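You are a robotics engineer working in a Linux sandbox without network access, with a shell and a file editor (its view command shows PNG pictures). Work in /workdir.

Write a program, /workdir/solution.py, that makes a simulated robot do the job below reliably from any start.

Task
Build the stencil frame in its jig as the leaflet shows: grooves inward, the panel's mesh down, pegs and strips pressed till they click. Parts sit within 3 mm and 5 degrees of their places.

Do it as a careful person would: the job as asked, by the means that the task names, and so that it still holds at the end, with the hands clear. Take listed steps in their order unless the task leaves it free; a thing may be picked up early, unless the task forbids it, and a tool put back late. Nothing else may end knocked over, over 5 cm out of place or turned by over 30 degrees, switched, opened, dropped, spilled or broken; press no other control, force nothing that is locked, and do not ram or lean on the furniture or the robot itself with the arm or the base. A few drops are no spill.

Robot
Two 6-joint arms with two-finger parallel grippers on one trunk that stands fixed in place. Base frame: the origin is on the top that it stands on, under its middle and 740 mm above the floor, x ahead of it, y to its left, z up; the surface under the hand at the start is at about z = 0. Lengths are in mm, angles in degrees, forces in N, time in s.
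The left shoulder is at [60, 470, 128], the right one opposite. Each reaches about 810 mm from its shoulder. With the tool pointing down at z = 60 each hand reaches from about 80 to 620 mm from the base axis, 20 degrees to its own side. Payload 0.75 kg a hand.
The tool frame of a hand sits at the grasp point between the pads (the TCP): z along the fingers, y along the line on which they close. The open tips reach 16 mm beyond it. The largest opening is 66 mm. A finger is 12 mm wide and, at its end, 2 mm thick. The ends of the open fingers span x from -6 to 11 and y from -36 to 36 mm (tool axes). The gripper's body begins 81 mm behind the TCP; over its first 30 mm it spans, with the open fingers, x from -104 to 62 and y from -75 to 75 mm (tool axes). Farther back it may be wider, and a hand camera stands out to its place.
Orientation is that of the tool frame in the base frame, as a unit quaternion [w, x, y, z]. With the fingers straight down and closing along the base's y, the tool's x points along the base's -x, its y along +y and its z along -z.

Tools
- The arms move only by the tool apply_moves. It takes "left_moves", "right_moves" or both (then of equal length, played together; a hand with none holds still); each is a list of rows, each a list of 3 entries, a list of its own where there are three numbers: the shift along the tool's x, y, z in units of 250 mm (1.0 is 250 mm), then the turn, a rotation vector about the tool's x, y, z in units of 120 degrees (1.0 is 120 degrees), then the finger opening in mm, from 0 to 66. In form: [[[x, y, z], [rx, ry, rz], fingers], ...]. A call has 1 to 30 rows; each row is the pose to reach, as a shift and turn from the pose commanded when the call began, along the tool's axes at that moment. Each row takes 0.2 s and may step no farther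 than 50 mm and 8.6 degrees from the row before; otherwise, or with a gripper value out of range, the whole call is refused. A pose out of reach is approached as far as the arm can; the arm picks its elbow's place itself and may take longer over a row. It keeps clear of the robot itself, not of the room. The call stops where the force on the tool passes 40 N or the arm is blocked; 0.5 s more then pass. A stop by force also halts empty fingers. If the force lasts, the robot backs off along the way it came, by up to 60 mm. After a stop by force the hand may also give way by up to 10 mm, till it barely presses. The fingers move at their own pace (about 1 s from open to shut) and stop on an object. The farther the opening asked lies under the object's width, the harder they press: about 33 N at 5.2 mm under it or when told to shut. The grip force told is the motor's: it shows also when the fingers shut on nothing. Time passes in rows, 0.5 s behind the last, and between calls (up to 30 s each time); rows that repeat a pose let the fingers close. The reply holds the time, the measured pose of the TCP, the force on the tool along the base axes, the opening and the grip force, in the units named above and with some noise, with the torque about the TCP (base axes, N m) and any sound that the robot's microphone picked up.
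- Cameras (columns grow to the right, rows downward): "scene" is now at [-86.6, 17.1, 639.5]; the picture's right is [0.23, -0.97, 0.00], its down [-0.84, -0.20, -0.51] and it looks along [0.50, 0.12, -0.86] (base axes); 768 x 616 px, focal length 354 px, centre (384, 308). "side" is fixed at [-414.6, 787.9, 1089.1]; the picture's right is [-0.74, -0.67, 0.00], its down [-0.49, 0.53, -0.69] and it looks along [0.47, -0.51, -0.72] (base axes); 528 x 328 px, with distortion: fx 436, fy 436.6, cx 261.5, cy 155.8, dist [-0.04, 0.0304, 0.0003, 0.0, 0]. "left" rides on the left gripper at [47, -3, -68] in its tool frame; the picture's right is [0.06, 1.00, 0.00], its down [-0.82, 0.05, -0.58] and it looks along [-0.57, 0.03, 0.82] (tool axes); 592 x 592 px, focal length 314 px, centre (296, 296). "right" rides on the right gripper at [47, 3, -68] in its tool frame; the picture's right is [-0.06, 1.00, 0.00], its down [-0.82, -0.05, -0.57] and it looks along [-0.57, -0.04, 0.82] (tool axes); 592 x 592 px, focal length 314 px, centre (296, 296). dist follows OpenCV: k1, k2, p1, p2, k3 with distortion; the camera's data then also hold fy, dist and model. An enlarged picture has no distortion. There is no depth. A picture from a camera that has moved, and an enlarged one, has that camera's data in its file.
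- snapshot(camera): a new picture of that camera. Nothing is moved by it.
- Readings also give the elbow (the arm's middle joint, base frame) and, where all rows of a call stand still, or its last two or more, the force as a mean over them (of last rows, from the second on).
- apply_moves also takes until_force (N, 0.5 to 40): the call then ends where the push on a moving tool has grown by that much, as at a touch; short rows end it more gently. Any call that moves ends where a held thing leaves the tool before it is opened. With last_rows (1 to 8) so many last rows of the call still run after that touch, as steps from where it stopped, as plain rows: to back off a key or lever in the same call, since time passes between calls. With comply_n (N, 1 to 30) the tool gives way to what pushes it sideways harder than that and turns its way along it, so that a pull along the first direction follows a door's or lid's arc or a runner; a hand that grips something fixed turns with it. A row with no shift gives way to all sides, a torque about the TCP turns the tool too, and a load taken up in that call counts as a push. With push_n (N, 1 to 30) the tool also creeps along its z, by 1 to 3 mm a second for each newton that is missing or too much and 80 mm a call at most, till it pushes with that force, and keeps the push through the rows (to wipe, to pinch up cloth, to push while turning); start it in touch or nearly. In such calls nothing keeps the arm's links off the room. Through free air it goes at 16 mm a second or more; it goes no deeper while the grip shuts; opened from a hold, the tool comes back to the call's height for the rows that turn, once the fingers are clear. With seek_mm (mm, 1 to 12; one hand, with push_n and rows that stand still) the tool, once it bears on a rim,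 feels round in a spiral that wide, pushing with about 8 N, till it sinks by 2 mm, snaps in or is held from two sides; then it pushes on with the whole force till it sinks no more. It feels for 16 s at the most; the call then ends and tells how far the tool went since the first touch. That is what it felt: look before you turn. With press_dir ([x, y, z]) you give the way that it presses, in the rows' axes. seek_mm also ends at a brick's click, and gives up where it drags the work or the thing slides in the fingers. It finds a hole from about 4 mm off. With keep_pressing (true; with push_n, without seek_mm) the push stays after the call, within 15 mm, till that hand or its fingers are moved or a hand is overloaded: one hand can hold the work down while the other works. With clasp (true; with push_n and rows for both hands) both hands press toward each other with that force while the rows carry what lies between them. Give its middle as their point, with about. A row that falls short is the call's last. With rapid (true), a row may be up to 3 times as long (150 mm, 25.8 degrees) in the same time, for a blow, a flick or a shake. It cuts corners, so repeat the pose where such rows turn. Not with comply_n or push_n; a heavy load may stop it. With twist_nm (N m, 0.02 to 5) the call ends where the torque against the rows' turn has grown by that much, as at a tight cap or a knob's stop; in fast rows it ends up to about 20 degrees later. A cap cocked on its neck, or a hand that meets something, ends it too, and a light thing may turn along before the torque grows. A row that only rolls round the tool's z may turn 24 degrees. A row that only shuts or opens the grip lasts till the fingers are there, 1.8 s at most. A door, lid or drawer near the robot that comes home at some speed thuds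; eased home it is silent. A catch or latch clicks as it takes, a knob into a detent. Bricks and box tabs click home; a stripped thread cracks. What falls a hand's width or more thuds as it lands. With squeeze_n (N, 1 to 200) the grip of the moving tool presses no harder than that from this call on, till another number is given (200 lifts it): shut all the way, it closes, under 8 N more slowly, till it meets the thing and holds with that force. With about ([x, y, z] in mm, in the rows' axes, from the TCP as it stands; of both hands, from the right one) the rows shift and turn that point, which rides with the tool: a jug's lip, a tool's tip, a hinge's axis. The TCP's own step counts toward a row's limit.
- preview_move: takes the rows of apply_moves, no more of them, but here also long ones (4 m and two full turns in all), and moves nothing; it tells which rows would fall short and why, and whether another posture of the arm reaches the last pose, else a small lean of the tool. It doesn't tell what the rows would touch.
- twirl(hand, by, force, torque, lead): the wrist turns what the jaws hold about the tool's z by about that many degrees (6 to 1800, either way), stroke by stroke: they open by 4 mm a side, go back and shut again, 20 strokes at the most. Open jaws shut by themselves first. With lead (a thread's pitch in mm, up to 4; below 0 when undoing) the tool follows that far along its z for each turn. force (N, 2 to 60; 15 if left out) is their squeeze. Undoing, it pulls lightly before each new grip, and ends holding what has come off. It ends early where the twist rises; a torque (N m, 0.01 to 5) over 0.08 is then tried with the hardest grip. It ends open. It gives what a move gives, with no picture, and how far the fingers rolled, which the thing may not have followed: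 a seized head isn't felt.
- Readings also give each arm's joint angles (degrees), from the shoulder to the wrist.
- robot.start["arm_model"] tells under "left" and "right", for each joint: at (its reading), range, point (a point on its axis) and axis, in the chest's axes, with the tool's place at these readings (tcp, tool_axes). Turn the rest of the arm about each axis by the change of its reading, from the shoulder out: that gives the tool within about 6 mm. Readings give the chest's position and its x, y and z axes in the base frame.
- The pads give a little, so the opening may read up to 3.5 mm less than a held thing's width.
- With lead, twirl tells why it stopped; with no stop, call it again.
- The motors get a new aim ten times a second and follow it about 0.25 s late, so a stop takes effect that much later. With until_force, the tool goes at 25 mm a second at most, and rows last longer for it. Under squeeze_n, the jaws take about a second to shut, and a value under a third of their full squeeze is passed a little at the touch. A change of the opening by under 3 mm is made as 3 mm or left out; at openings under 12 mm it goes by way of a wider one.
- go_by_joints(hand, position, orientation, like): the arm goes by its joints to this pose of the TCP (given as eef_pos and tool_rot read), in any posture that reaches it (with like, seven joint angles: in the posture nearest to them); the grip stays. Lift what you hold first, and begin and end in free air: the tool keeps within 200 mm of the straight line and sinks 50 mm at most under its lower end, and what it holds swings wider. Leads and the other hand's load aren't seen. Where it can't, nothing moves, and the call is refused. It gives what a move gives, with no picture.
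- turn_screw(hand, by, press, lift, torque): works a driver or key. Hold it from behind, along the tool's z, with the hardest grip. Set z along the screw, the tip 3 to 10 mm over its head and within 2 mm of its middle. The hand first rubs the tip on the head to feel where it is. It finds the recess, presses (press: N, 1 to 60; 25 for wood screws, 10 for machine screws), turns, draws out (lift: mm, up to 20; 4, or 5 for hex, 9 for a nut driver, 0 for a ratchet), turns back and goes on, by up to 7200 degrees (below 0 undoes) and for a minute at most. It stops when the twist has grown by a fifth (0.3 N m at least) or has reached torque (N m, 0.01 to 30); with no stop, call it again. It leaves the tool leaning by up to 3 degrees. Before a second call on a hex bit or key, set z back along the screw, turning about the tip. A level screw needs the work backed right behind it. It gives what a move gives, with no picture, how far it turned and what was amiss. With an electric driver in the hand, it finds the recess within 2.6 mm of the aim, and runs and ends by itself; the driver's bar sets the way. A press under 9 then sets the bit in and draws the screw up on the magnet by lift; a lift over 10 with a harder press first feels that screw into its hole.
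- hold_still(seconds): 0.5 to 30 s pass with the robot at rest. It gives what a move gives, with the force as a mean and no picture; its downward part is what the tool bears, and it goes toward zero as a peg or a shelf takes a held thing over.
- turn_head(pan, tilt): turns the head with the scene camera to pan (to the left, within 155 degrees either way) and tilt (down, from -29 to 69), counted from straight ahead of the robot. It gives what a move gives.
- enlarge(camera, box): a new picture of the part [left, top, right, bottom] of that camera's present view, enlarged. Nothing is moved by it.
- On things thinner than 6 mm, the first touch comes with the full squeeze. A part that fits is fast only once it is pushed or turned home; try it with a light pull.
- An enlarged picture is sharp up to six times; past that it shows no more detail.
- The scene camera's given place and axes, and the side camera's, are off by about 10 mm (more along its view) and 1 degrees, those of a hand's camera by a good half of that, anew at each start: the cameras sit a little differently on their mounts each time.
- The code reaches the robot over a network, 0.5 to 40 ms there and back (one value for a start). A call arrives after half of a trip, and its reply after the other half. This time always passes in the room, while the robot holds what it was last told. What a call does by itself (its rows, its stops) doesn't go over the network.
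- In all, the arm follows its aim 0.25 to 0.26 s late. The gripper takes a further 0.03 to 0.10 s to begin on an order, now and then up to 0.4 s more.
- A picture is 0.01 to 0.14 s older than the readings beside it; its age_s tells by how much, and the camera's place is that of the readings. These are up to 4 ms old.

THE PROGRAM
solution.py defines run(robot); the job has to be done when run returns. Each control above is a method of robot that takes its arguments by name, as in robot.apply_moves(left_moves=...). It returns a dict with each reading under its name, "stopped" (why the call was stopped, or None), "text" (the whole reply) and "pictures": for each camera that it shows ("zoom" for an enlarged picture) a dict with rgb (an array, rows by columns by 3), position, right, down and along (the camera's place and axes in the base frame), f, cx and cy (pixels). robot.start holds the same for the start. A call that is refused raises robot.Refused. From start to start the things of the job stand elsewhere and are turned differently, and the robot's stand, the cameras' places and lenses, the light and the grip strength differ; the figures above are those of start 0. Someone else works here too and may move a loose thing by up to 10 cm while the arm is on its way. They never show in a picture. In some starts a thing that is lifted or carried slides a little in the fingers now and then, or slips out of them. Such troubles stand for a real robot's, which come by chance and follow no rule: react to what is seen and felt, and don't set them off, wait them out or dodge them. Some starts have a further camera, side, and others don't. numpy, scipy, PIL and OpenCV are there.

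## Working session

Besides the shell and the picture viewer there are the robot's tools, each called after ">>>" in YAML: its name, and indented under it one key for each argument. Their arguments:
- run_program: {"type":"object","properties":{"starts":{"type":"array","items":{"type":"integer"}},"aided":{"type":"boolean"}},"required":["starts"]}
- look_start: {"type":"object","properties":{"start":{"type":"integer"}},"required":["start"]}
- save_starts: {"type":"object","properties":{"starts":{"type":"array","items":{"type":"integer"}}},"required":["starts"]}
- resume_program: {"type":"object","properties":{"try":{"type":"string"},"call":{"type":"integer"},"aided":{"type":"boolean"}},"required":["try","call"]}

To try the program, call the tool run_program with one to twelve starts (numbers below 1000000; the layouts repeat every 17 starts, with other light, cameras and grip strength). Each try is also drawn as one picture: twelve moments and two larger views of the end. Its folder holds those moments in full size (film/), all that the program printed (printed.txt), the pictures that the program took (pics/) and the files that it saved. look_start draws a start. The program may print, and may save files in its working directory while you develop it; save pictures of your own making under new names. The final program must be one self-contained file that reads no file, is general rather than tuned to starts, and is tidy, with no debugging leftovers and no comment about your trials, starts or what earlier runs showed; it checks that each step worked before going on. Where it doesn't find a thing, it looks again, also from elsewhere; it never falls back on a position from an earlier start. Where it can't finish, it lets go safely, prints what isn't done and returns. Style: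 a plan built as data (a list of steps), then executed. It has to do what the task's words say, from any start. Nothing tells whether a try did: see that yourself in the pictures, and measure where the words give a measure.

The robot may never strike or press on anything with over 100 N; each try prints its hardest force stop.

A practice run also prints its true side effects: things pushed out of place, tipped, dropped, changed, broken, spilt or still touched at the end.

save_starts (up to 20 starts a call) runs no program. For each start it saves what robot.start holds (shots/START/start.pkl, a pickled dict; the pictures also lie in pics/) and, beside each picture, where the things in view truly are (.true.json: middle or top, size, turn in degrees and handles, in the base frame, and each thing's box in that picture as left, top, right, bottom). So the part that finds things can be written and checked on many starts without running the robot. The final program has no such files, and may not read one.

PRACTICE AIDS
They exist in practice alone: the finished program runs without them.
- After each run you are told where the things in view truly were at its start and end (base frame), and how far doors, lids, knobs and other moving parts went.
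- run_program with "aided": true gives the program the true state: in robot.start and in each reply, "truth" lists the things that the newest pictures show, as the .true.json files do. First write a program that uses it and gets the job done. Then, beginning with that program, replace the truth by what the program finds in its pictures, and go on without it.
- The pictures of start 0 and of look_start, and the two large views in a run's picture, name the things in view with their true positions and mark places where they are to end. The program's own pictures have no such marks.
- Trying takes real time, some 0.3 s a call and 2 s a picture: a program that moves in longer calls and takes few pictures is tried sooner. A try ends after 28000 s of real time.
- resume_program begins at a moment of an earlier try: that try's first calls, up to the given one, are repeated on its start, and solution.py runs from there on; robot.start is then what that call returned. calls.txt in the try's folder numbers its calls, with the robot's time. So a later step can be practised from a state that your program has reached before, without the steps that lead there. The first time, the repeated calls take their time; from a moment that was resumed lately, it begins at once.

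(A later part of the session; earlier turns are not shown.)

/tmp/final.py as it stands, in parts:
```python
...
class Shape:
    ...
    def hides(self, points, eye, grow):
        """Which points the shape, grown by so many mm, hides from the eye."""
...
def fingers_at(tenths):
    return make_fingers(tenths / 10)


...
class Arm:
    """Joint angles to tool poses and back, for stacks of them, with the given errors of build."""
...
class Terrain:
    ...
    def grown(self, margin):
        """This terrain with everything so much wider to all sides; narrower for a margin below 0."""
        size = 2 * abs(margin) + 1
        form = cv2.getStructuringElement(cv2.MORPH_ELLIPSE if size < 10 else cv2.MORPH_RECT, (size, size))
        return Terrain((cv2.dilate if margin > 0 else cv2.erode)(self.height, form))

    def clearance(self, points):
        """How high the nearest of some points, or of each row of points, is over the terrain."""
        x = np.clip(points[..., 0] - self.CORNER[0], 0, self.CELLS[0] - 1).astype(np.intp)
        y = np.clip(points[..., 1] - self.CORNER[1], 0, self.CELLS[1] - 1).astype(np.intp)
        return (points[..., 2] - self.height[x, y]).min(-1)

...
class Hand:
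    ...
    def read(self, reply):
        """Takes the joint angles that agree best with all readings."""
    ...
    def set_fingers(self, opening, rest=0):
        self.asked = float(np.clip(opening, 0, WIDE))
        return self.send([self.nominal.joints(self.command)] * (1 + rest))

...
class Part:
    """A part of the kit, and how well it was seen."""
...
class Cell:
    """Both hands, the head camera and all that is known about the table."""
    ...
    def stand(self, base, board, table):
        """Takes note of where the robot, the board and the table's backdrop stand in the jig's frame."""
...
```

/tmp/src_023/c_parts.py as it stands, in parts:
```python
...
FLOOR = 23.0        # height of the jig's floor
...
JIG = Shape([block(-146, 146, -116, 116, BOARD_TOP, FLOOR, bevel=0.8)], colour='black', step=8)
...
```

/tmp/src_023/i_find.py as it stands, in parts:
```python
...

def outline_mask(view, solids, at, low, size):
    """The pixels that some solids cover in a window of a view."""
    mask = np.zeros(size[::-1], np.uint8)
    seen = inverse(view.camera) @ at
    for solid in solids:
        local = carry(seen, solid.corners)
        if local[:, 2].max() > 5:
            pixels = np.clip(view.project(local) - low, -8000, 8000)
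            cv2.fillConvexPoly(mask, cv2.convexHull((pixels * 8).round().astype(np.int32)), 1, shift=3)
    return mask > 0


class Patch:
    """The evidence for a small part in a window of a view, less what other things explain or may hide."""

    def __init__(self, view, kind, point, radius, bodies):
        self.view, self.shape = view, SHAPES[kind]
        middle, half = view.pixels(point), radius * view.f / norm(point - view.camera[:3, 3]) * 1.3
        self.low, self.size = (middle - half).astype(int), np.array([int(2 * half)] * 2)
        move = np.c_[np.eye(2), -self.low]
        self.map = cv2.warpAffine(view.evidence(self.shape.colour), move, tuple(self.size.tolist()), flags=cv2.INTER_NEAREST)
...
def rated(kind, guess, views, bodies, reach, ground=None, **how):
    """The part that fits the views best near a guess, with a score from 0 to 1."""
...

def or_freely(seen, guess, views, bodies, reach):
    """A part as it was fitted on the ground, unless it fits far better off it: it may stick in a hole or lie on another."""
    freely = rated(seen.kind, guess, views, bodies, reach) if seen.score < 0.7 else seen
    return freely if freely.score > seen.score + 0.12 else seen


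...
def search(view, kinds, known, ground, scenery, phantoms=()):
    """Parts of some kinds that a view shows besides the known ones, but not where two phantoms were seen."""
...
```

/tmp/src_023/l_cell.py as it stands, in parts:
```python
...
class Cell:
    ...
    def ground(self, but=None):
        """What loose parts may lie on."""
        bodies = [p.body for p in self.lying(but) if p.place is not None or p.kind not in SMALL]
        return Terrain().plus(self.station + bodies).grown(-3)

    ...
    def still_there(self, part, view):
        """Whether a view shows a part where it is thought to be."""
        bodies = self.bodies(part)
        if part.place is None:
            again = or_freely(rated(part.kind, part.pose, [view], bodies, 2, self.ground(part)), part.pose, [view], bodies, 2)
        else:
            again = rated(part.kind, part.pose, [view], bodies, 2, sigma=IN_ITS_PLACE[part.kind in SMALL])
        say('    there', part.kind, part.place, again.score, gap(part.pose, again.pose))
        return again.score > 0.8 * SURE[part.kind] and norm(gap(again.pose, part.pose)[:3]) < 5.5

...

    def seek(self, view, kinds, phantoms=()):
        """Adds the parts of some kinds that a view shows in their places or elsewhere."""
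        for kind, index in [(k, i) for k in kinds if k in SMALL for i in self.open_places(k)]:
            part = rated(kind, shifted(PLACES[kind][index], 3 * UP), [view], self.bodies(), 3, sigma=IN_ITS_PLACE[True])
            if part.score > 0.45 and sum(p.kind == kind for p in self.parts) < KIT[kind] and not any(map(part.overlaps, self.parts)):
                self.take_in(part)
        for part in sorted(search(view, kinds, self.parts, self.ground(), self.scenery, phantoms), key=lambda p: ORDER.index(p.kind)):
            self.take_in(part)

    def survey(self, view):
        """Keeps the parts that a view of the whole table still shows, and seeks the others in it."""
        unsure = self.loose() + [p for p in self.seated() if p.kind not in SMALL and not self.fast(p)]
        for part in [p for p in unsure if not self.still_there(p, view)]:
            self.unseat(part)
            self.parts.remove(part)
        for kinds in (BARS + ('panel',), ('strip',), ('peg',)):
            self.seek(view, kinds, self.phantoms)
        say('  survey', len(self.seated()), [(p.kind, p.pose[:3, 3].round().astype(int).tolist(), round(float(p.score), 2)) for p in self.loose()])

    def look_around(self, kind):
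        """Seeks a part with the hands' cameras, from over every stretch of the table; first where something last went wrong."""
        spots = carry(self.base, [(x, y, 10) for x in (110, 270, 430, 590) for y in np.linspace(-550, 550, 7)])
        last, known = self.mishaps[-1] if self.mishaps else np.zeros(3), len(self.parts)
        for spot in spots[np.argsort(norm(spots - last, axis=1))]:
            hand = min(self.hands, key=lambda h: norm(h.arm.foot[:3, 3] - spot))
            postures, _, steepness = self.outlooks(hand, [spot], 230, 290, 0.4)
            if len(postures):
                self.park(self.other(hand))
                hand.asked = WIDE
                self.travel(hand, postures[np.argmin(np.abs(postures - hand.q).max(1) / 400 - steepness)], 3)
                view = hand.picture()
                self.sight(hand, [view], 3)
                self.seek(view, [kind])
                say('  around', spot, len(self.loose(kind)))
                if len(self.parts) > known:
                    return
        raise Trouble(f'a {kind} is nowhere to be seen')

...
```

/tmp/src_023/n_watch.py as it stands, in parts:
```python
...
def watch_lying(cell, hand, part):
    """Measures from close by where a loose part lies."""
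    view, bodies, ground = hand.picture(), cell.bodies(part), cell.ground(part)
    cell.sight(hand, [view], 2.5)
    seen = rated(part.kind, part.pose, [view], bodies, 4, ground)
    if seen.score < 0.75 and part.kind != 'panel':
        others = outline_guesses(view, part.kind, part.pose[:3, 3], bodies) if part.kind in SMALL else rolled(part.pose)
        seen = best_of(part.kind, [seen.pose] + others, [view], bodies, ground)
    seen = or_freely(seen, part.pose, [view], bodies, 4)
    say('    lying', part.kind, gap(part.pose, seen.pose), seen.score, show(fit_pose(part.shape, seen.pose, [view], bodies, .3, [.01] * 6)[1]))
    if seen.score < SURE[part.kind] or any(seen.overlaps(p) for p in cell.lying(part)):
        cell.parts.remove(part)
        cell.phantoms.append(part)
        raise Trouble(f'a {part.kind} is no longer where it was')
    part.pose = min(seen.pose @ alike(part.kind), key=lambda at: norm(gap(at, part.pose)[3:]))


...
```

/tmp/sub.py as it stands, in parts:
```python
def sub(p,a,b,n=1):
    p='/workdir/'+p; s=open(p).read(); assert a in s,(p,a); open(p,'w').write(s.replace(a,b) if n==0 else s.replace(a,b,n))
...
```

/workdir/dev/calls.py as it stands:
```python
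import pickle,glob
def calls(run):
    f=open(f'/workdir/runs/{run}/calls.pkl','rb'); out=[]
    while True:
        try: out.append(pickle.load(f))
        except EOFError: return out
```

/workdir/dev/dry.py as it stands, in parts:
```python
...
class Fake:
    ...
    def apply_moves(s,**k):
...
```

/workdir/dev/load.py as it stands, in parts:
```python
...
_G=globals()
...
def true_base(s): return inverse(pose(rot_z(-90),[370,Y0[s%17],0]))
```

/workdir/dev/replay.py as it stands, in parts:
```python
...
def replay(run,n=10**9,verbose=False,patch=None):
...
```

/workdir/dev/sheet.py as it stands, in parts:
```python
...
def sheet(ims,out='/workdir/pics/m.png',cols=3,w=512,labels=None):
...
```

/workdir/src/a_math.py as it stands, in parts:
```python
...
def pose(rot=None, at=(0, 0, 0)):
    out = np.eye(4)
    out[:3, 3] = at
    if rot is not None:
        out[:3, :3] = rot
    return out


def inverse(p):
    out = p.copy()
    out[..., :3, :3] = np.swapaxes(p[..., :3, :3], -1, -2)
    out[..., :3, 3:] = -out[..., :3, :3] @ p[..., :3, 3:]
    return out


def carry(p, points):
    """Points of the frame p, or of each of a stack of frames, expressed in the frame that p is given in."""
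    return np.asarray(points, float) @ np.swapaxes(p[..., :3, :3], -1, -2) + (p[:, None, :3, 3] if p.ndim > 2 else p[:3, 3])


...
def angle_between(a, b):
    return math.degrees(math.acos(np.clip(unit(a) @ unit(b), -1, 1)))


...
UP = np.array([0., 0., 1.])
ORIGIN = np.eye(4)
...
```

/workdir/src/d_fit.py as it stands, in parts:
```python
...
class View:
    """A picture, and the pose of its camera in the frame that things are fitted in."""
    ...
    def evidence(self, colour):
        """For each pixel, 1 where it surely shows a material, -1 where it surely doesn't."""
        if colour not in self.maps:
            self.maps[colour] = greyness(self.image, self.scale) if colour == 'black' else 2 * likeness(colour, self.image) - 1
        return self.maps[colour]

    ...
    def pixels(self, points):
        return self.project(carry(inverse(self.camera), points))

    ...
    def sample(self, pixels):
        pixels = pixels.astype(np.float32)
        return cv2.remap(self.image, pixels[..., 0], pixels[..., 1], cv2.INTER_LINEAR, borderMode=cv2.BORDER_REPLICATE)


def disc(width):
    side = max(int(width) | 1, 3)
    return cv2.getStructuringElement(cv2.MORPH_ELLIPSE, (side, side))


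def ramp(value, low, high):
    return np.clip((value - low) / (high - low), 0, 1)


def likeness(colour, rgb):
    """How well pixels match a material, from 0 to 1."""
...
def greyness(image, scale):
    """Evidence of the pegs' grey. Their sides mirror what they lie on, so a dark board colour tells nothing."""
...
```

```bash
cd /workdir && cat dev/sheet.py | head -12; cat > /tmp/v1.py <<'EOF'
import sys,glob,os,json,cv2,numpy as np; sys.path.insert(0,'/workdir/dev')
from sheet import sheet
P={'102':[(347,92,32)],'107':[(337,219,38)],'108':[(356,-138,38)],'116':[(337,-102,32)],'117':[(366,-156,38),(356,-104,32)]}
ims=[];lab=[]
for s,ps in P.items():
    files=sorted(glob.glob(f'/workdir/runs/023_start{s}/pics/*.png'),key=lambda f:int(os.path.basename(f).split('_')[0]))
    got={'zoom':None,'hand':None}; best=-1e9
    for f in files[len(files)*2//3:]:
        c=json.load(open(f[:-4]+'.json')); 
        d=np.array(ps[0])-c['position']; z=d@c['along']; u=c['cx']+c['f']*(d@c['right'])/z; v=c['cy']+c['f']*(d@c['down'])/z
        im=cv2.imread(f); h,w=im.shape[:2]
        if z>0 and 70<u<w-70 and 70<v<h*(1 if 'zoom' in f else .5)-(70 if 'zoom' in f else 0):
            r=int(c['f']/z*60); crop=cv2.getRectSubPix(im,(2*r,2*r),(u,v))[...,::-1]
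            if c['position'][2]>550: got['zoom']=crop,f
            elif c['f']/z>best: best=c['f']/z; got['hand']=crop,f
    for k in got:
        if got[k]: ims.append(got[k][0]); lab.append(s+' '+os.path.basename(got[k][1])[:-4])
sheet(ims,cols=5,w=280,labels=lab)
EOF
python3 /tmp/v1.py; sed -n 1,100p src/d_fit.py
```

```text
import pickle,sys,numpy as np,cv2
def sheet(ims,out='/workdir/pics/m.png',cols=3,w=512,labels=None):
    rows=(len(ims)+cols-1)//cols
    hs=[int(i.shape[0]*w/i.shape[1]) for i in ims]; H=max(hs)
    W=np.zeros((rows*H,cols*w,3),np.uint8)
    for k,i in enumerate(ims):
        t=cv2.resize(np.ascontiguousarray(i),(w,hs[k]),interpolation=cv2.INTER_AREA)
        if labels: cv2.putText(t,str(labels[k]),(4,16),0,.5,(255,255,0),1,cv2.LINE_AA)
        W[k//cols*H:k//cols*H+hs[k],k%cols*w:k%cols*w+w]=t
    cv2.imwrite(out,W[...,::-1])
def pics(run): return [l for l in pickle.load(open(f'/workdir/runs/{run}/log.pkl','rb')) if l['kind']=='pic']
# ---------------------------------------------------------------- fitting models to pictures

BOARD_COLOUR = (0.92, 1, 0.905)     # red, green and blue, in a light in which the pegs are grey


class View:
    """A picture, and the pose of its camera in the frame that things are fitted in."""

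    def __init__(self, picture, camera=None, hiding=(), tint=(1, 1, 1)):
        self.rgb, self.hiding, self.maps = picture['rgb'], list(hiding), {}
        self.f, self.centre = picture['f'], np.array([picture['cx'], picture['cy']]) - 0.5
        self.size = np.array(self.rgb.shape[1::-1])
        axes = np.c_[picture['right'], picture['down'], picture['along']]
        self.told = pose(Rotation.from_matrix(axes).as_matrix(), picture['position'])
        self.camera = self.told if camera is None else camera
        self.posture = None     # of the arm that carries the camera
        self.image = cv2.GaussianBlur(self.rgb / np.float32(tint), (0, 0), 0.8)

    @property
    def scale(self):
        """About how many pixels a millimetre on the table takes."""
        return self.f * max(-self.camera[2, 2], 0.5) / max(self.camera[2, 3] - 15, 50)

    def evidence(self, colour):
        """For each pixel, 1 where it surely shows a material, -1 where it surely doesn't."""
        if colour not in self.maps:
            self.maps[colour] = greyness(self.image, self.scale) if colour == 'black' else 2 * likeness(colour, self.image) - 1
        return self.maps[colour]

    def project(self, local):
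        """Pixels of points that are given in the camera's axes."""
        return local[..., :2] / np.maximum(local[..., 2:], 1.0) * self.f + self.centre

    def pixels(self, points):
        return self.project(carry(inverse(self.camera), points))

    def on_level(self, pixels, z):
        """The points at height z that pixels show."""
        flat = (np.asarray(pixels) - self.centre) / self.f
        rays = flat @ self.camera[:3, :2].T + self.camera[:3, 2]
        return self.camera[:3, 3] + rays * (z - self.camera[2, 3]) / np.minimum(rays[..., 2:], -1e-3)

    def sample(self, pixels):
        pixels = pixels.astype(np.float32)
        return cv2.remap(self.image, pixels[..., 0], pixels[..., 1], cv2.INTER_LINEAR, borderMode=cv2.BORDER_REPLICATE)


def disc(width):
    side = max(int(width) | 1, 3)
    return cv2.getStructuringElement(cv2.MORPH_ELLIPSE, (side, side))


def ramp(value, low, high):
    return np.clip((value - low) / (high - low), 0, 1)


def likeness(colour, rgb):
    """How well pixels match a material, from 0 to 1."""
    r, g, b = np.moveaxis(rgb, -1, 0) + 6.0
    if colour == 'blue':
        return ramp(b / r, 1.15, 1.6) * ramp(b / g, 1.02, 1.25)
    if colour == 'yellow':
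        return ramp(g / b, 1.7, 2.4) * ramp(g / r, 0.68, 0.76)
    if colour == 'wood':
        return np.maximum(ramp(r / b, 1.08, 1.25) * ramp(r / g, 1.0, 1.06) * ramp(g / b, 0.95, 1.05), ramp(r, 225, 245))
    if colour == 'pink':
        return ramp(r / g, 1.5, 1.8) * ramp(b / g, 0.95, 1.15)
    if colour == 'black':
        return ramp(g, 200, 150) * ramp(np.hypot(r / g - 1, b / g - 1) - 0.13 * ramp(g, 85, 55), 0.32, 0.2)
    return np.ones_like(r)


def greyness(image, scale):
    """Evidence of the pegs' grey. Their sides mirror what they lie on, so a dark board colour tells nothing."""
    r, g, b = cv2.split(cv2.GaussianBlur(image, (0, 0), 1.0) + 2)
    u, v = r / g, b / g
    tinge, off_board = cv2.magnitude(u - 1, v - 1), cv2.magnitude(u - BOARD_COLOUR[0], v - BOARD_COLOUR[2])
    board = g[::4, ::4][off_board[::4, ::4] < 0.03]
    level = float(np.median(board)) if len(board) > 300 else 95.0
    grey = ramp(off_board, 0.055, 0.09) * ramp(tinge, 0.22, 0.15) * ramp(g, 170, 130)
    lit = ramp(g / level, 0.5, 0.72)
    other = np.maximum(ramp(tinge + 0.16 * lit, 0.38, 0.46), ramp(off_board, 0.07, 0.04) * lit)
    return cv2.morphologyEx(grey, cv2.MORPH_OPEN, disc(min(2.5 * scale, 7))) - np.maximum(other, ramp(g, 150, 190))


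class Trace:
    """The edges that a shape should show in a view, and the picture's edges near each of them."""

    def __init__(self, view, shape, seen, others, reach, most=220):
        self.view = view
        edges, eye = shape.edges, inverse(seen)[:3, 3]
        tangent, air, fill, bevel, side = edges[:, 3:6], edges[:, 6:9], edges[:, 9], edges[:, 10], edges[:, 11]
        sight = eye - edges[:, :3]
        across = np.cross(tangent, unit(sight))
        foreshort = norm(across, axis=1)
        across = unit(across)
        toward = np.cross(across, tangent)
        facing = (toward * air).sum(1)
        across *= np.where(side != 0, side, np.where((across * air).sum(1) < 0, -1, 1))[:, None]
        contour = np.abs(facing) < fill
```

View /workdir/pics/m.png

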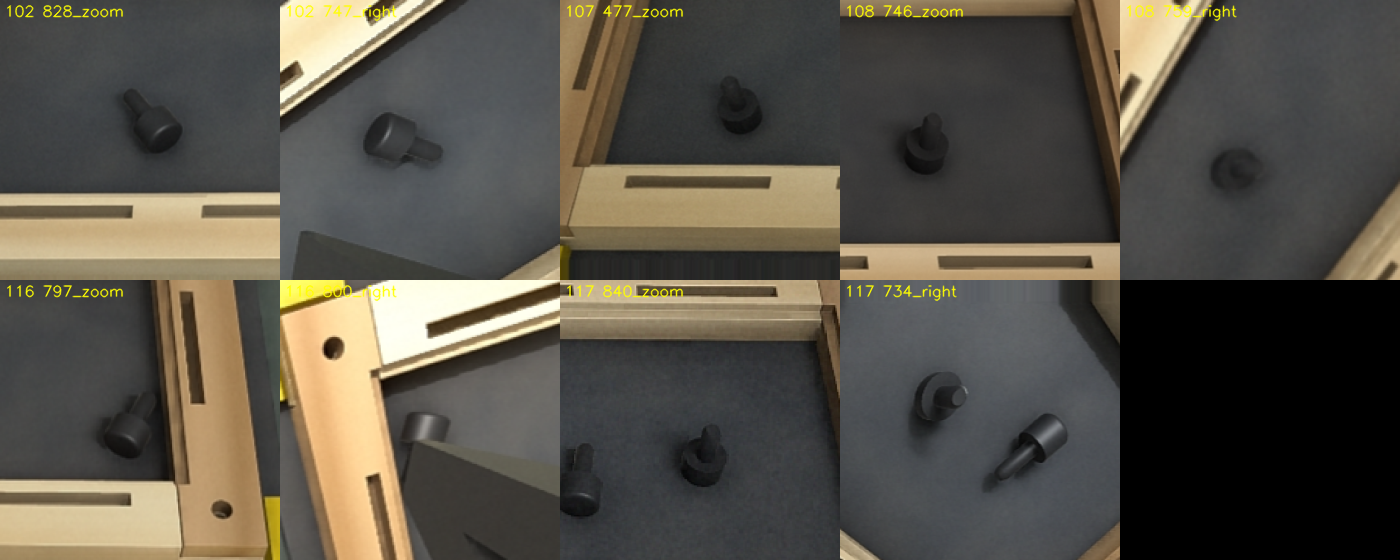

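```bash
cd /workdir && sed -n 100,166p src/d_fit.py; sed -n 62,100p src/c_parts.py; grep -n "def looking_like" -B1 -A6 src/b_shape.py; grep -n "def covers" -A5 src/b_shape.py;  grep -n "def __init__" -A14 src/b_shape.py | sed -n '16,45p'
```

```text
        contour = np.abs(facing) < fill
        lean = np.clip(bevel / np.maximum(norm(sight, axis=1) * foreshort, 1e-6), 0, 0.9)[:, None]
        crest = np.where(contour[:, None], across * np.sqrt(1 - lean ** 2) + toward * lean, air)
        point = edges[:, :3] + bevel[:, None] * crest
        local = carry(seen, point)
        pixel = view.project(local)
        ok = (contour | ((facing > fill) & (bevel * view.f < 4 * local[:, 2]))) & (foreshort > 0.3) & (local[:, 2] > 15)
        index = np.flatnonzero(ok & ((pixel > 4) & (pixel < view.size - 5)).all(1))
        each = max(len(index) / (2 * most), 1)
        index = index[np.linspace(0, len(index) - 1, min(len(index), 2 * most)).astype(int)]
        index = index[~shape.hides(point[index], eye, -0.3 - 0.2 * min(bevel.max(), 1.5))]
        for other, other_seen, margin in others:
            back = inverse(other_seen)
            there = carry(back, local[index])
            ray = unit(there - back[:3, 3])
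            if len(index) and norm(np.cross(ray, other.centre - back[:3, 3]), axis=1).min() < other.radius + margin:
                index = index[~other.hides(there, back[:3, 3], margin)]
        self.expected = len(index) * each
        index = index[np.linspace(0, len(index) - 1, min(len(index), most)).astype(int)]
        self.index, self.point, self.contour = index, point[index], contour[index]
        self.count, self.trust = len(index), np.where(contour | (bevel == 0), 1, 0.3)[index]
        if self.count:
            pixel = pixel[index]
            along = unit(view.project(carry(seen, self.point + 0.1 * tangent[index])) - pixel)
            normal = np.c_[along[:, 1], -along[:, 0]]
            outward = view.project(carry(seen, self.point + 0.1 * across[index])) - pixel
            self.normal = normal * np.sign((normal * outward).sum(1))[:, None]
            self.pixel, self.scale = pixel, view.f / norm(local[index], axis=1)
            self._search(shape.colour, along, reach)

    def _search(self, colour, along, reach):
        """Up to three edges of the picture across each sample, with their merits."""
        span = max(reach * np.median(self.scale), 3.5)
        pitch = max(1.0, span / 22)
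        half = int(span / pitch) + 4
        steps = np.arange(-half, half + 1) * pitch
        grid = self.pixel[:, None] + self.normal[:, None] * steps[:, None]
        line = sum(self.view.sample(grid + along[:, None] * s) for s in (-2, 0, 2)) / 3
        slope = norm(line[:, 2:] - line[:, :-2], axis=2)
        like = likeness(colour, line)
        before, here, after = slope[:, 1:-3], slope[:, 2:-2], slope[:, 3:-1]
        inner, outer = np.maximum(like[:, :-6], like[:, 1:-5]), np.minimum(like[:, 6:], like[:, 5:-1])
        contrast = here / (line[:, 3:-3].mean(2) + 25)
        merit = contrast ** 2 / (contrast ** 2 + 0.06 ** 2) * (0.7 + 0.3 * ramp(contrast, 0, 0.5))
        merit *= 0.03 + np.where(self.contour[:, None], inner, np.maximum(inner, outer))
        if colour in ('blue', 'yellow'):
            merit *= np.where(self.contour[:, None], 1 - 0.6 * outer, 1)
        merit *= (here >= before) & (here > after)
        best = np.argsort(-merit, axis=1)[:, :3]
        rows = np.arange(self.count)[:, None]
        fine = 0.5 * (before - after) / np.minimum(before - 2 * here + after, -1e-6)
        self.offset = steps[3:-3][best] + np.clip(fine[rows, best], -0.5, 0.5) * pitch
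        self.merit = merit[rows, best]

    def moved(self, seen):
        """How far, in pixels, each sample moves across its edge if the shape is seen so."""
        return ((self.view.project(carry(seen, self.point)) - self.pixel) * self.normal).sum(1)

    def match(self, moved, spread):
        """Residual, weight and support of each sample for a tolerance in mm."""
        sigma = np.maximum(spread * self.scale, 0.6)[:, None]
        miss = self.offset - moved[:, None]
        belief = self.merit * np.exp(-0.5 * (miss / sigma) ** 2)
        total = belief.sum(1)
        return (belief * miss).sum(1) / (total + 1e-9), self.trust * total / (total + 0.15) / sigma[:, 0] ** 2, belief.max(1)


def make_fingers(opening):
    """Both fingers in the tool's axes; only the straight ends have edges that are fitted."""
    sections = [(16, -1.45, 8.45, 0, 2.1), (-24, -15, 16.9, 3.6, 17.4), (-38, -20, 29, 4.5, 23), (-81, -25, 29, 5, 26)]
    solids = []
    for side in (1, -1):
        cuts = [np.array(outline(x0, x1, y0 + opening / 2, y1 + opening / 2, z)) * (1, side, 1)
                for z, x0, x1, y0, y1 in sections]
        solids += [Solid(cuts[i + 1], cuts[i], edged=i == 0) for i in range(3)]
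        solids[-3].edges = solids[-3].edges[4:]
    return Shape(solids, colour='black', step=1.0)


@functools.lru_cache(maxsize=None)
def fingers_at(tenths):
    return make_fingers(tenths / 10)


RACK_SLOTS = list(itertools.product((235, 355), (-75, -28, 19)))
SHAPES = {'long bar': make_long_bar(), 'short bar': make_short_bar(), 'panel': make_panel(),
          'peg': make_peg(), 'strip': make_strip()}
PLACES = {'long bar': [pose(rot_z(180), (0, 83.3, 33)), pose(at=(0, -83.3, 33))],
          'short bar': [pose(rot_z(90), (113, 0, 33)), pose(rot_z(-90), (-113, 0, 33))],
          'peg': [pose(at=(x, y, 40)) for x in (113, -113) for y in (83, -83)],
          'panel': [pose(at=(0, 0, 33))],
          'strip': [pose(at=(x, y, 42.5)) for x in (45, -45) for y in (83.3 - SLOT_Y, SLOT_Y - 83.3)]
          + [pose(rot_z(90), (x, 0, 42.5)) for x in (113 - SLOT_Y, SLOT_Y - 113)]}
CORNERS, RACKS = make_corners(), make_racks()
JIG = Shape([block(-146, 146, -116, 116, BOARD_TOP, FLOOR, bevel=0.8)], colour='black', step=8)
BOARD = Shape([block(-440, 440, -165, 165, 0, BOARD_TOP, bevel=0.8)], step=12)
STATION = [(shape, ORIGIN) for shape in (CORNERS, JIG, RACKS, BOARD)]
LEAFLET = Solid(outline(-215, 215, 177, 380, 0), outline(-215, 215, 332, 380, 265), edged=False)
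WALL = Solid(outline(-800, 800, 372, 400, 0), outline(-800, 800, 372, 400, 900), edged=False)
BACKDROP = Shape([LEAFLET, WALL], motley=[LEAFLET, WALL])
PALM = Shape([block(-22, 27, -76, 76, -112, -72), block(27, 63, -13, 13, -90, -58), block(-104, -22, -33, 33, -130, -81),
              block(-36, 36, -36, 36, -230, -112)], step=50)
PEDESTALS = Shape([drum(0, 0, 56, 0, 60)] + [drum(60, y, radius, 0, top) for y in (-470, 470)
                                             for radius, top in ((120, 10), (80, 78), (42, 170))], colour='black')
POLE = Shape([drum(-20, 0, 55, 0, 900)])
KEEP_OUT = Shape([drum(0, 0, 107, 0, 67), drum(0, 0, 34, 0, 153)])      # what an arm shuns round its own foot
91-
92:    def looking_like(self, colour):
93-        """The solids that may show a colour."""
94-        return self.solids if colour and colour == self.colour else self.motley
95-
96-    @functools.lru_cache(maxsize=None)
97-    def skin(self, step):
98-        """Points along all edges of the solids, about a step apart."""
106:    def covers(self, point):
107-        """Whether a point lies over the shape's box."""
108-        return ((self.low < point) & (point < self.high))[:2].all()
109-
110-    def hides(self, points, eye, grow):
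111-        """Which points the shape, grown by so many mm, hides from the eye."""
--
51:    def __init__(self, solids, hollows=(), round_edges=(), colour=None, step=2.0, motley=()):
52-        self.solids, self.hollows, self.colour = list(solids), list(hollows), colour
53-        self.motley = list(motley)      # those of the solids that may show any colour
54-        most = max(len(s.planes) for s in self.solids)
55-        self.planes = np.array([np.resize(s.planes, (most, 4)) for s in self.solids])
56-        corners = np.vstack([s.corners for s in self.solids])
57-        self.low, self.high = corners.min(0), corners.max(0)
58-        self.centre, self.radius = (self.low + self.high) / 2, norm(self.high - self.low) / 2
59-        self.box = np.array(list(itertools.product(*zip(self.low, self.high))))
60-        self.corners = corners
61-        self.edges = np.vstack([self._straight_edges(step)] + list(round_edges))
62-
63-    def _filled(self, points):
64-        def within(solids):
65-            return np.any([(points @ s.planes[:, :3].T + s.planes[:, 3]).max(-1) < 1e-6 for s in solids], axis=0)
```

```bash
cd /workdir && cat > dev/chaos_replay.py <<'EOF'
"""patch for replaying chaos runs: drops at the logged calls."""
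import re,math,numpy as np
from calls import calls
def chaos(run,G):
    drops=[int(l.split()[-1]) for l in open(f'/workdir/runs/{run}/out.txt') if l.startswith('CHAOS')]
    if '_follow0' not in G: return
    C=[c for c in calls(run) if not isinstance(c[2],str)]
    def follow(hand,path,rest=0):
        r=hand.robot
        n=next((n for n in drops if 0<n-r.n<=math.ceil((len(path)+rest)/21)),None)
        if hand.held and G['_TRAVEL'][0] and n and C[n+1][0]=='apply_moves' and len(C[n+1][1].get(hand.name+'_moves',[]))==3 and not np.abs(C[n+1][1][hand.name+'_moves'][-1][0]).max()>1e-6:
            q0=hand.q; rows=0
            while r.n<n:
                a,b,_=C[r.n+1][1][hand.name+'_moves'][-1]; hand.read(r.apply_moves()); hand.command=hand.command@G['pose'](G['turn'](np.array(b)*120),np.array(a)*250)
            part,hand.held=hand.held,None
            hand.set_fingers(hand.width+14,2); hand.set_fingers(0,0); hand.held=part
            raise G['Trouble'](f'the {part.kind} has slipped in the fingers')
        return G['_follow0'](hand,path,rest)
    G['Hand'].follow=follow
EOF
cat > dev/dumpviews.py <<'EOF'
"""dumpviews.py RUN...: views in which pegs were sought, with the cell's state."""
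import sys,pickle,os,cv2; sys.path.insert(0,'/workdir/dev')
from replay import replay
from chaos_replay import chaos
import numpy as np
os.makedirs('/tmp/views',exist_ok=True)
for run in sys.argv[1:]:
    out=[]
    def patch(G):
        chaos(run,G); s0=G['Cell'].seek; v0=G['View'].__init__
        def init(s,picture,camera=None,hiding=(),tint=(1,1,1)): v0(s,picture,camera,hiding,tint); s.tint=tint
        G['View'].__init__=init
        def seek(c,view,kinds,ph=()):
            if 'peg' in kinds:
                h=next((h for h in c.hands if view.posture is not None and np.allclose(h.q,view.posture)),None)
                out.append(dict(n=c.robot.n,png=cv2.imencode('.png',view.rgb)[1],f=view.f,centre=view.centre,camera=view.camera,tint=view.tint,hand=h and (h.opening,h.arm.mount,h.name),
                  base=c.base,board=c.board,table=c.table,errors=[h.arm.errors for h in c.hands],parts=[(p.kind,p.pose,p.place,p.home) for p in c.parts]))
            return s0(c,view,kinds,ph)
        G['Cell'].seek=seek
    G,F=replay(run,patch=patch); print(run,len(out),[o['n'] for o in out][-1],flush=True)
    pickle.dump(out,open(f'/tmp/views/{run}.pkl','wb'))
EOF
export OMP_NUM_THREADS=1; (python3 dev/dumpviews.py 023_start102 023_start107 023_start116 | grep -v "^seat\|^Not" > /tmp/d1.txt &) ; timeout 560 python3 dev/dumpviews.py 023_start108 023_start117 | grep -v "^seat\|^Not"; cat /tmp/d1.txt; cat dev/load.py
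```

```text
023_start108 48 715
023_start117 170 808
import glob,pickle,sys,time,json,os
_G=globals()
for _f in sorted(glob.glob('/workdir/src/*.py')): exec(compile(open(_f).read(),_f,'exec'),_G)
from sheet import sheet,pics
np.set_printoptions(precision=2,suppress=True,linewidth=170)
def draw(traces,k=1,gamma=.7,spread=.3):
    v=traces[0].view; im=(255*(v.rgb/255.)**gamma).astype(np.uint8)
    im=cv2.resize(im,None,fx=k,fy=k,interpolation=cv2.INTER_CUBIC)
    for t in traces:
        if not t.count or t.view is not v: continue
        s=t.match(np.zeros(t.count),spread)[2]
        for p,q in zip(t.pixel,s): cv2.circle(im,tuple((((p+.5)*k-.5)*16).round().astype(int).tolist()),20,(0,255,0) if q>.3 else (255,0,0),-1,cv2.LINE_AA,4)
    return im
def loadpic(f):
    d=json.load(open(f[:-4]+'.json')); d['rgb']=cv2.imread(f)[...,::-1].copy(); return d
def scene_tiles(s):
    return [loadpic(f) for f in sorted(glob.glob(f'/workdir/runs/0{"09" if s<12 else "10"}_start{s}/pics/*_zoom.png'))]
def truth(s):
    T={}
    for f in glob.glob(f'/workdir/shots/{s}/pics/*.true.json'):
        for t in json.load(open(f))['things']: T[t['name'],tuple(t['centre'])]=t
    return list(T.values())
Y0={s:80 for s in range(17)}; Y0.update({3:30,4:30,5:180,13:180,6:-120,15:-120,16:-120,14:-20})
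KIND={'long frame bar':'long bar','short frame bar':'short bar','stencil panel':'panel','corner peg':'peg','locking strip':'strip'}
def true_base(s): return inverse(pose(rot_z(-90),[370,Y0[s%17],0]))
```

```bash
cd /workdir && sleep 100; cat /tmp/d1.txt; ls /tmp/views; cat > dev/views.py <<'EOF'
"""helpers for dumped views"""
import sys; sys.path.insert(0,'/workdir/dev')
import load
from load import *
start0=pickle.load(open('/workdir/shots/0/start.pkl','rb'))
class R0: start=start0
def restore(o):
    c=Cell(R0()); c.stand(o['base'],o['board'],o['table'])
    for h,e in zip(c.hands,o['errors']): h.arm=Arm(h.side,o['base'],e)
    for k,at,pl,home in o['parts']:
        p=Part(k,at,.8); p.place,p.home=pl,home; c.parts.append(p)
    cam=o['camera']; v=View(dict(rgb=cv2.imdecode(o['png'],1),f=o['f'],cx=o['centre'][0]+.5,cy=o['centre'][1]+.5,right=cam[:3,0],down=cam[:3,1],along=cam[:3,2],position=cam[:3,3]),cam,tint=o['tint'])
    if o['hand']: v.hiding=[(fingers_at(round(o['hand'][0]*2)*5),inverse(o['hand'][1]),1.5)]
    return c,v
FLOORPEGS={'102':(422,[(347,92,32)]),'107':(311,[(337,219,38)]),'108':(277,[(356,-138,38)]),'116':(507,[(337,-102,32)]),'117':(280,[(366,-156,38),(356,-104,32)])}
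EOF
cat > /tmp/v2.py <<'EOF'
import sys; sys.path.insert(0,'/workdir/dev')
from views import *
ims=[];lab=[]
for s,(n0,ps) in FLOORPEGS.items():
    O=[o for o in pickle.load(open(f'/tmp/views/023_start{s}.pkl','rb')) if o['n']>n0]; p=carry(true_base(int(s)),np.array(ps[0],float)); got=[]
    for o in O:
        c,v=restore(o); u=v.pixels(p); loc=carry(inverse(v.camera),p)
        if loc[2]>0 and (u>20).all() and (u<v.size-20).all() and not(v.hiding and v.hiding[0][0].hides(carry(inverse(v.hiding[0][1]),loc[None]),inverse(v.hiding[0][1])[:3,3],3)[0]):
            if not o['hand'] and any(not g for g in got) or len(got)>2: continue
            got.append(o['hand'])
            k=v.f/loc[2]; r=int(k*45); im=cv2.GaussianBlur(v.image,(0,0),1.0)+2
            g=im[...,1]; w=int(k*40)|1; bg=cv2.morphologyEx(g,cv2.MORPH_OPEN,np.ones((w,w),np.uint8)); bg2=cv2.morphologyEx(g,cv2.MORPH_CLOSE,np.ones((w,w),np.uint8))
            cr=lambda a:cv2.getRectSubPix(np.float32(a),(2*r,2*r),tuple(u))
            fl=v.sample(v.pixels(p*(1,1,0)+(0,0,23)+np.array([(25*np.cos(a),25*np.sin(a),0) for a in range(7)]))[None])[0]; fl=np.median(fl,0)+2
            pg=v.sample(u[None,None])[0,0]+2
            print(s,o['n'],o['hand'] and o['hand'][2],'floor',fl[1].round(),(fl/fl[1])[[0,2]],'peg',pg[1].round(),(pg/pg[1])[[0,2]])
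            t=np.hstack([np.clip(cr(im)*130/fl[1],0,255),np.dstack([np.clip((cr(im[...,2]/im[...,0])-fl[2]/fl[0])*600+128,0,255)]*3)])
            ims.append(t.astype(np.uint8)); lab.append(f'{s} {o["n"]}')
sheet(ims,cols=4,w=360,labels=lab)
EOF
OMP_NUM_THREADS=1 python3 /tmp/v2.py
```

```text
023_start102 84 795
023_start107 10 439
023_start116 77 766
023_start102.pkl
023_start107.pkl
023_start108.pkl
023_start116.pkl
023_start117.pkl
102 432 None floor 70.0 [1. 1.] peg 51.0 [1.   0.98]
102 525 right floor 94.0 [0.98 1.02] peg 70.0 [1.01 0.99]
102 529 right floor 75.0 [0.99 1.  ] peg 60.0 [1.02 0.99]
107 322 None floor 58.0 [0.99 1.03] peg 30.0 [1.   0.97]
108 287 None floor 59.0 [0.99 1.01] peg 27.0 [1.03 0.99]
108 477 right floor 69.0 [0.99 1.  ] peg 43.0 [1.01 1.  ]
108 483 right floor 86.0 [0.99 1.  ] peg 24.0 [1.02 0.96]
116 516 None floor 71.0 [1.   0.99] peg 55.0 [1.01 1.  ]
116 524 right floor 120.0 [1.19 0.76] peg 77.0 [1.01 0.99]
116 528 right floor 98.0 [0.99 1.  ] peg 78.0 [1.   0.99]
117 288 None floor 64.0 [0.99 1.  ] peg 30.0 [0.97 1.  ]
117 352 right floor 81.0 [0.99 0.98] peg 47.0 [0.99 1.  ]
117 362 right floor 40.0 [1.02 0.96] peg 19.0 [1.02 1.  ]
```

View /workdir/pics/m.png

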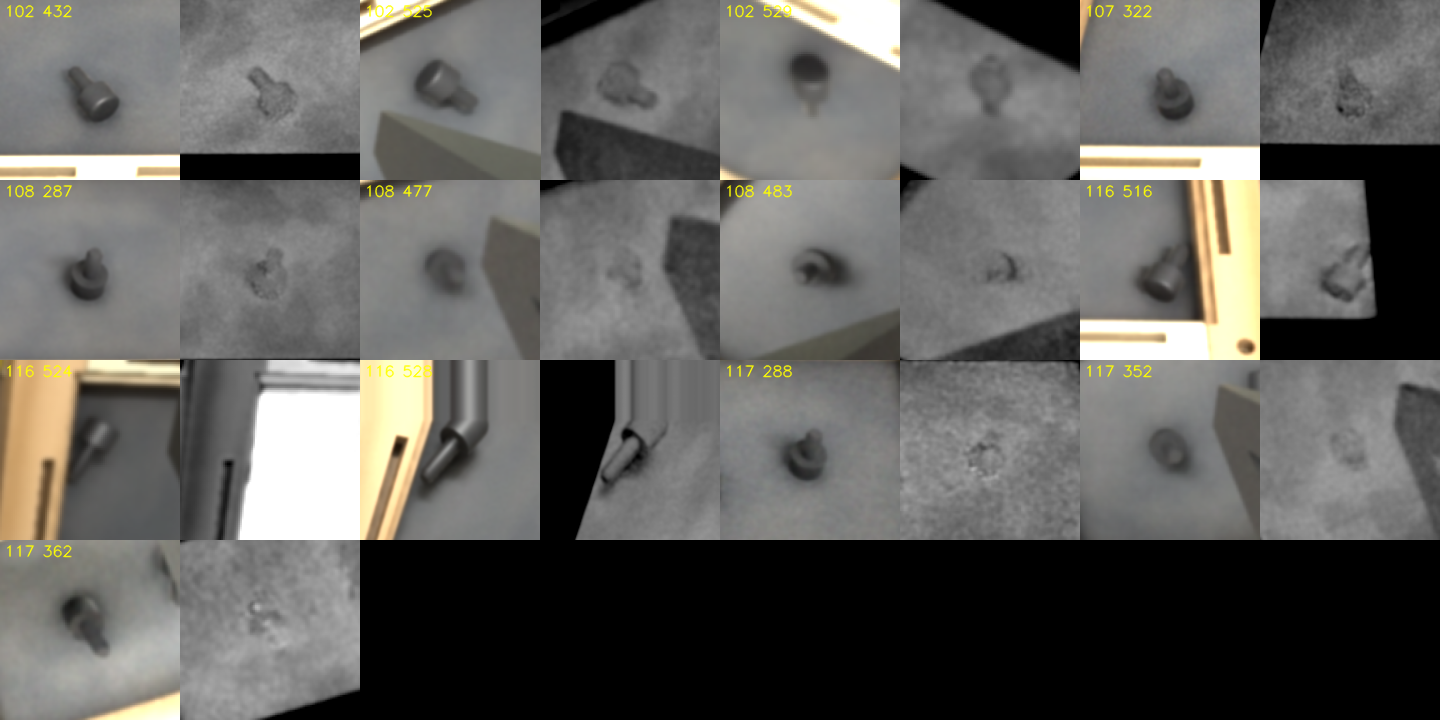

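```bash
cd /workdir && cat > /tmp/e6.py <<'EOF'
import sys; sys.path.insert(0,'/workdir/dev')
from sub import *
# pegs on the jig's floor
sub('src/c_parts.py',"BOARD_TOP, FLOOR, bevel=0.8)], colour='black'","BOARD_TOP, FLOOR, bevel=0.8)], colour='dark'")
sub('src/d_fit.py',"    if colour == 'black':\n        return ramp(g, 200","    if colour in ('black', 'dark'):\n        return ramp(g, 200")
sub('src/d_fit.py',"""            self.maps[colour] = greyness(self.image, self.scale) if colour == 'black' else 2 * likeness(colour, self.image) - 1
        return self.maps[colour]
""","""            self.maps[colour] = self.peg_evidence() if colour == 'black' else 2 * likeness(colour, self.image) - 1
        return self.maps[colour]

    def peg_evidence(self):
        \"\"\"Pegs show by their grey; on the jig, which has their hue, by being darker than the floor around them.\"\"\"
        grey = greyness(self.image, self.scale)
        level = np.where(grey > 0, self.image[..., 1], 0)
        shade = 1 - level / (cv2.morphologyEx(level, cv2.MORPH_CLOSE, np.ones((int(34 * self.scale) | 1,) * 2, np.uint8)) + 1e-3)
        darker = cv2.morphologyEx(2 * ramp(shade * (grey > 0), 0.04, 0.17) - 1, cv2.MORPH_OPEN, disc(3 * self.scale))
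        on_jig = cv2.dilate(np.uint8(outline_mask(self, JIG.solids, ORIGIN, 0, self.size)), disc(7)) > 0
        return np.where(on_jig, np.minimum(grey, darker), grey)
""")
s=open('/workdir/src/i_find.py').read(); i=s.index('def outline_mask'); j=s.index('class Patch'); om=s[i:j]
open('/workdir/src/i_find.py','w').write(s[:i]+s[j:])
sub('src/d_fit.py','def disc(width):',om+'def disc(width):')
# free fits may not sink into the table
sub('src/i_find.py','''def or_freely(seen, guess, views, bodies, reach):''','''def or_freely(seen, guess, views, bodies, reach, ground):''')
sub('src/i_find.py','''    return freely if freely.score > seen.score + 0.12 else seen''','''    better = freely.score > seen.score + 0.12 and ground.grown(-18).clearance(carry(freely.pose, freely.shape.corners)) > -4
    return freely if better else seen''')
sub('src/l_cell.py',"""            again = or_freely(rated(part.kind, part.pose, [view], bodies, 2, self.ground(part)), part.pose, [view], bodies, 2)""",
"""            ground = self.ground(part)
            again = or_freely(rated(part.kind, part.pose, [view], bodies, 2, ground), part.pose, [view], bodies, 2, ground)""")
sub('src/n_watch.py',"or_freely(seen, part.pose, [view], bodies, 4)","or_freely(seen, part.pose, [view], bodies, 4, ground)")
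sub('src/l_cell.py',"self.seek(view, [kind])","self.seek(view, [kind])")
sub('src/l_cell.py',"def seek(self, view, kinds, phantoms=()):","def seek(self, view, kinds):")
sub('src/l_cell.py',"self.scenery, phantoms), key","self.scenery, self.phantoms), key")
sub('src/l_cell.py',"self.seek(view, kinds, self.phantoms)","self.seek(view, kinds)")
EOF
python3 /tmp/e6.py && cat > /tmp/v3.py <<'EOF'
import sys; sys.path.insert(0,'/workdir/dev')
from views import *
import load; load._G['say']=lambda *a:None
for s,(n0,ps) in FLOORPEGS.items():
    O=[o for o in pickle.load(open(f'/tmp/views/023_start{s}.pkl','rb')) if o['n']>n0]; P=carry(true_base(int(s)),np.array(ps,float)); heads=hands=0
    print(s,'true',P.round().tolist())
    for o in O:
        c,v=restore(o); u=v.pixels(P[0]); loc=carry(inverse(v.camera),P[0])
        if not(loc[2]>0 and (u>20).all() and (u<v.size-20).all()): continue
        if o['hand']: hands+=1
        else: heads+=1
        if (hands>4 if o['hand'] else heads>2): continue
        c.parts=[p for p in c.parts if p.kind!='peg' or p.place is not None]; n=len(c.parts)
        t=time.time(); found=search(v,['peg'],c.parts,c.ground(),c.scenery)
        print('  ',o['n'],o['hand'] and 'hand',[(p.pose[:3,3].round().tolist(),round(angle_between(p.pose[:3,2],UP)),round(float(p.score),2)) for p in found],round(time.time()-t,1))
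EOF
OMP_NUM_THREADS=1 python3 /tmp/v3.py
```

```text
102 true [[-12.0, -23.0, 32.0]]
   432 None [([372.0, -73.0, 27.0], 5, 0.78), ([-77.0, -56.0, 31.0], 71, 0.28)] 2.1
   492 None [([-12.0, -23.0, 32.0], 92, 0.43)] 1.4
   494 hand [([9.0, 56.0, 31.0], 75, 0.3)] 0.6
   497 hand [([-16.0, -32.0, 38.0], 5, 0.5)] 1.0
   525 hand [([-12.0, -23.0, 32.0], 93, 0.51)] 1.1
   529 hand [([-2.0, -37.0, 31.0], 77, 0.43)] 0.7
107 true [[-39.0, -33.0, 38.0]]
   322 None [([295.0, 23.0, 19.0], 93, 0.66), ([690.0, -217.0, 7.0], 70, 0.53)] 1.5
   383 None [([690.0, -218.0, 8.0], 69, 0.55)] 2.0
108 true [[18.0, -14.0, 38.0]]
   287 None [([374.0, -177.0, 15.0], 179, 0.73), ([304.0, -161.0, 18.0], 92, 0.54), ([145.0, -226.0, 7.0], 73, 0.54), ([19.0, -14.0, 38.0], 179, 0.46)] 1.3
   475 None [([19.0, -14.0, 38.0], 179, 0.48)] 1.3
   477 hand [([18.0, -14.0, 37.0], 179, 0.35)] 1.3
   479 hand [] 0.4
   483 hand [([53.0, -61.0, 47.0], 108, 0.3)] 1.3
   485 hand [([18.0, -7.0, 31.0], 88, 0.44)] 0.8
116 true [[82.0, -33.0, 32.0]]
   516 None [([-132.0, -56.0, 32.0], 107, 0.27)] 1.3
   522 None [] 1.1
   524 hand [] 0.5
   526 hand [] 0.3
   528 hand [([83.0, -25.0, 36.0], 109, 0.28)] 0.6
   534 hand [] 0.1
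117 true [[36.0, -4.0, 38.0], [-16.0, -14.0, 32.0]]
   288 None [([280.0, 181.0, 9.0], 91, 0.74), ([36.0, -5.0, 38.0], 179, 0.49), ([-16.0, -14.0, 32.0], 92, 0.41)] 1.8
   350 None [([36.0, -5.0, 38.0], 179, 0.5), ([-16.0, -14.0, 32.0], 91, 0.38)] 2.0
   352 hand [([36.0, -4.0, 38.0], 179, 0.48), ([30.0, 6.0, 38.0], 177, 0.25)] 1.5
   357 hand [([-22.0, -9.0, 31.0], 73, 0.47), ([-26.0, -23.0, 38.0], 27, 0.3)] 1.8
   362 hand [([36.0, -4.0, 38.0], 179, 0.56)] 1.1
   366 hand [([37.0, -4.0, 37.0], 180, 0.67), ([-16.0, -14.0, 32.0], 92, 0.39)] 0.8
```

```bash
cd /workdir && cat > /tmp/v4.py <<'EOF'
import sys; sys.path.insert(0,'/workdir/dev')
from views import *
import load; load._G['say']=lambda *a:None
ims=[];lab=[]
for s,n in [('102',432),('102',497),('102',529),('107',322),('108',483),('108',485),('116',516),('116',524),('116',528),('117',357)]:
    o=next(o for o in pickle.load(open(f'/tmp/views/023_start{s}.pkl','rb')) if o['n']==n); p=carry(true_base(int(s)),np.array(FLOORPEGS[s][1][-1],float))
    c,v=restore(o); u=v.pixels(p); k=v.f/carry(inverse(v.camera),p)[2]; r=int(k*75); cr=lambda a:cv2.getRectSubPix(np.float32(a),(2*r,2*r),tuple(u))
    ims.append(np.hstack([np.clip(cr(v.image)*1.8,0,255),np.dstack([cr(v.evidence('black'))*127+128]*3)]).astype(np.uint8)); lab.append(f'{s} {n} {k:.1f} {v.scale:.1f}')
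sheet(ims,cols=4,w=400,labels=lab)
EOF
OMP_NUM_THREADS=1 python3 /tmp/v4.py
```

```text
(no output)
```

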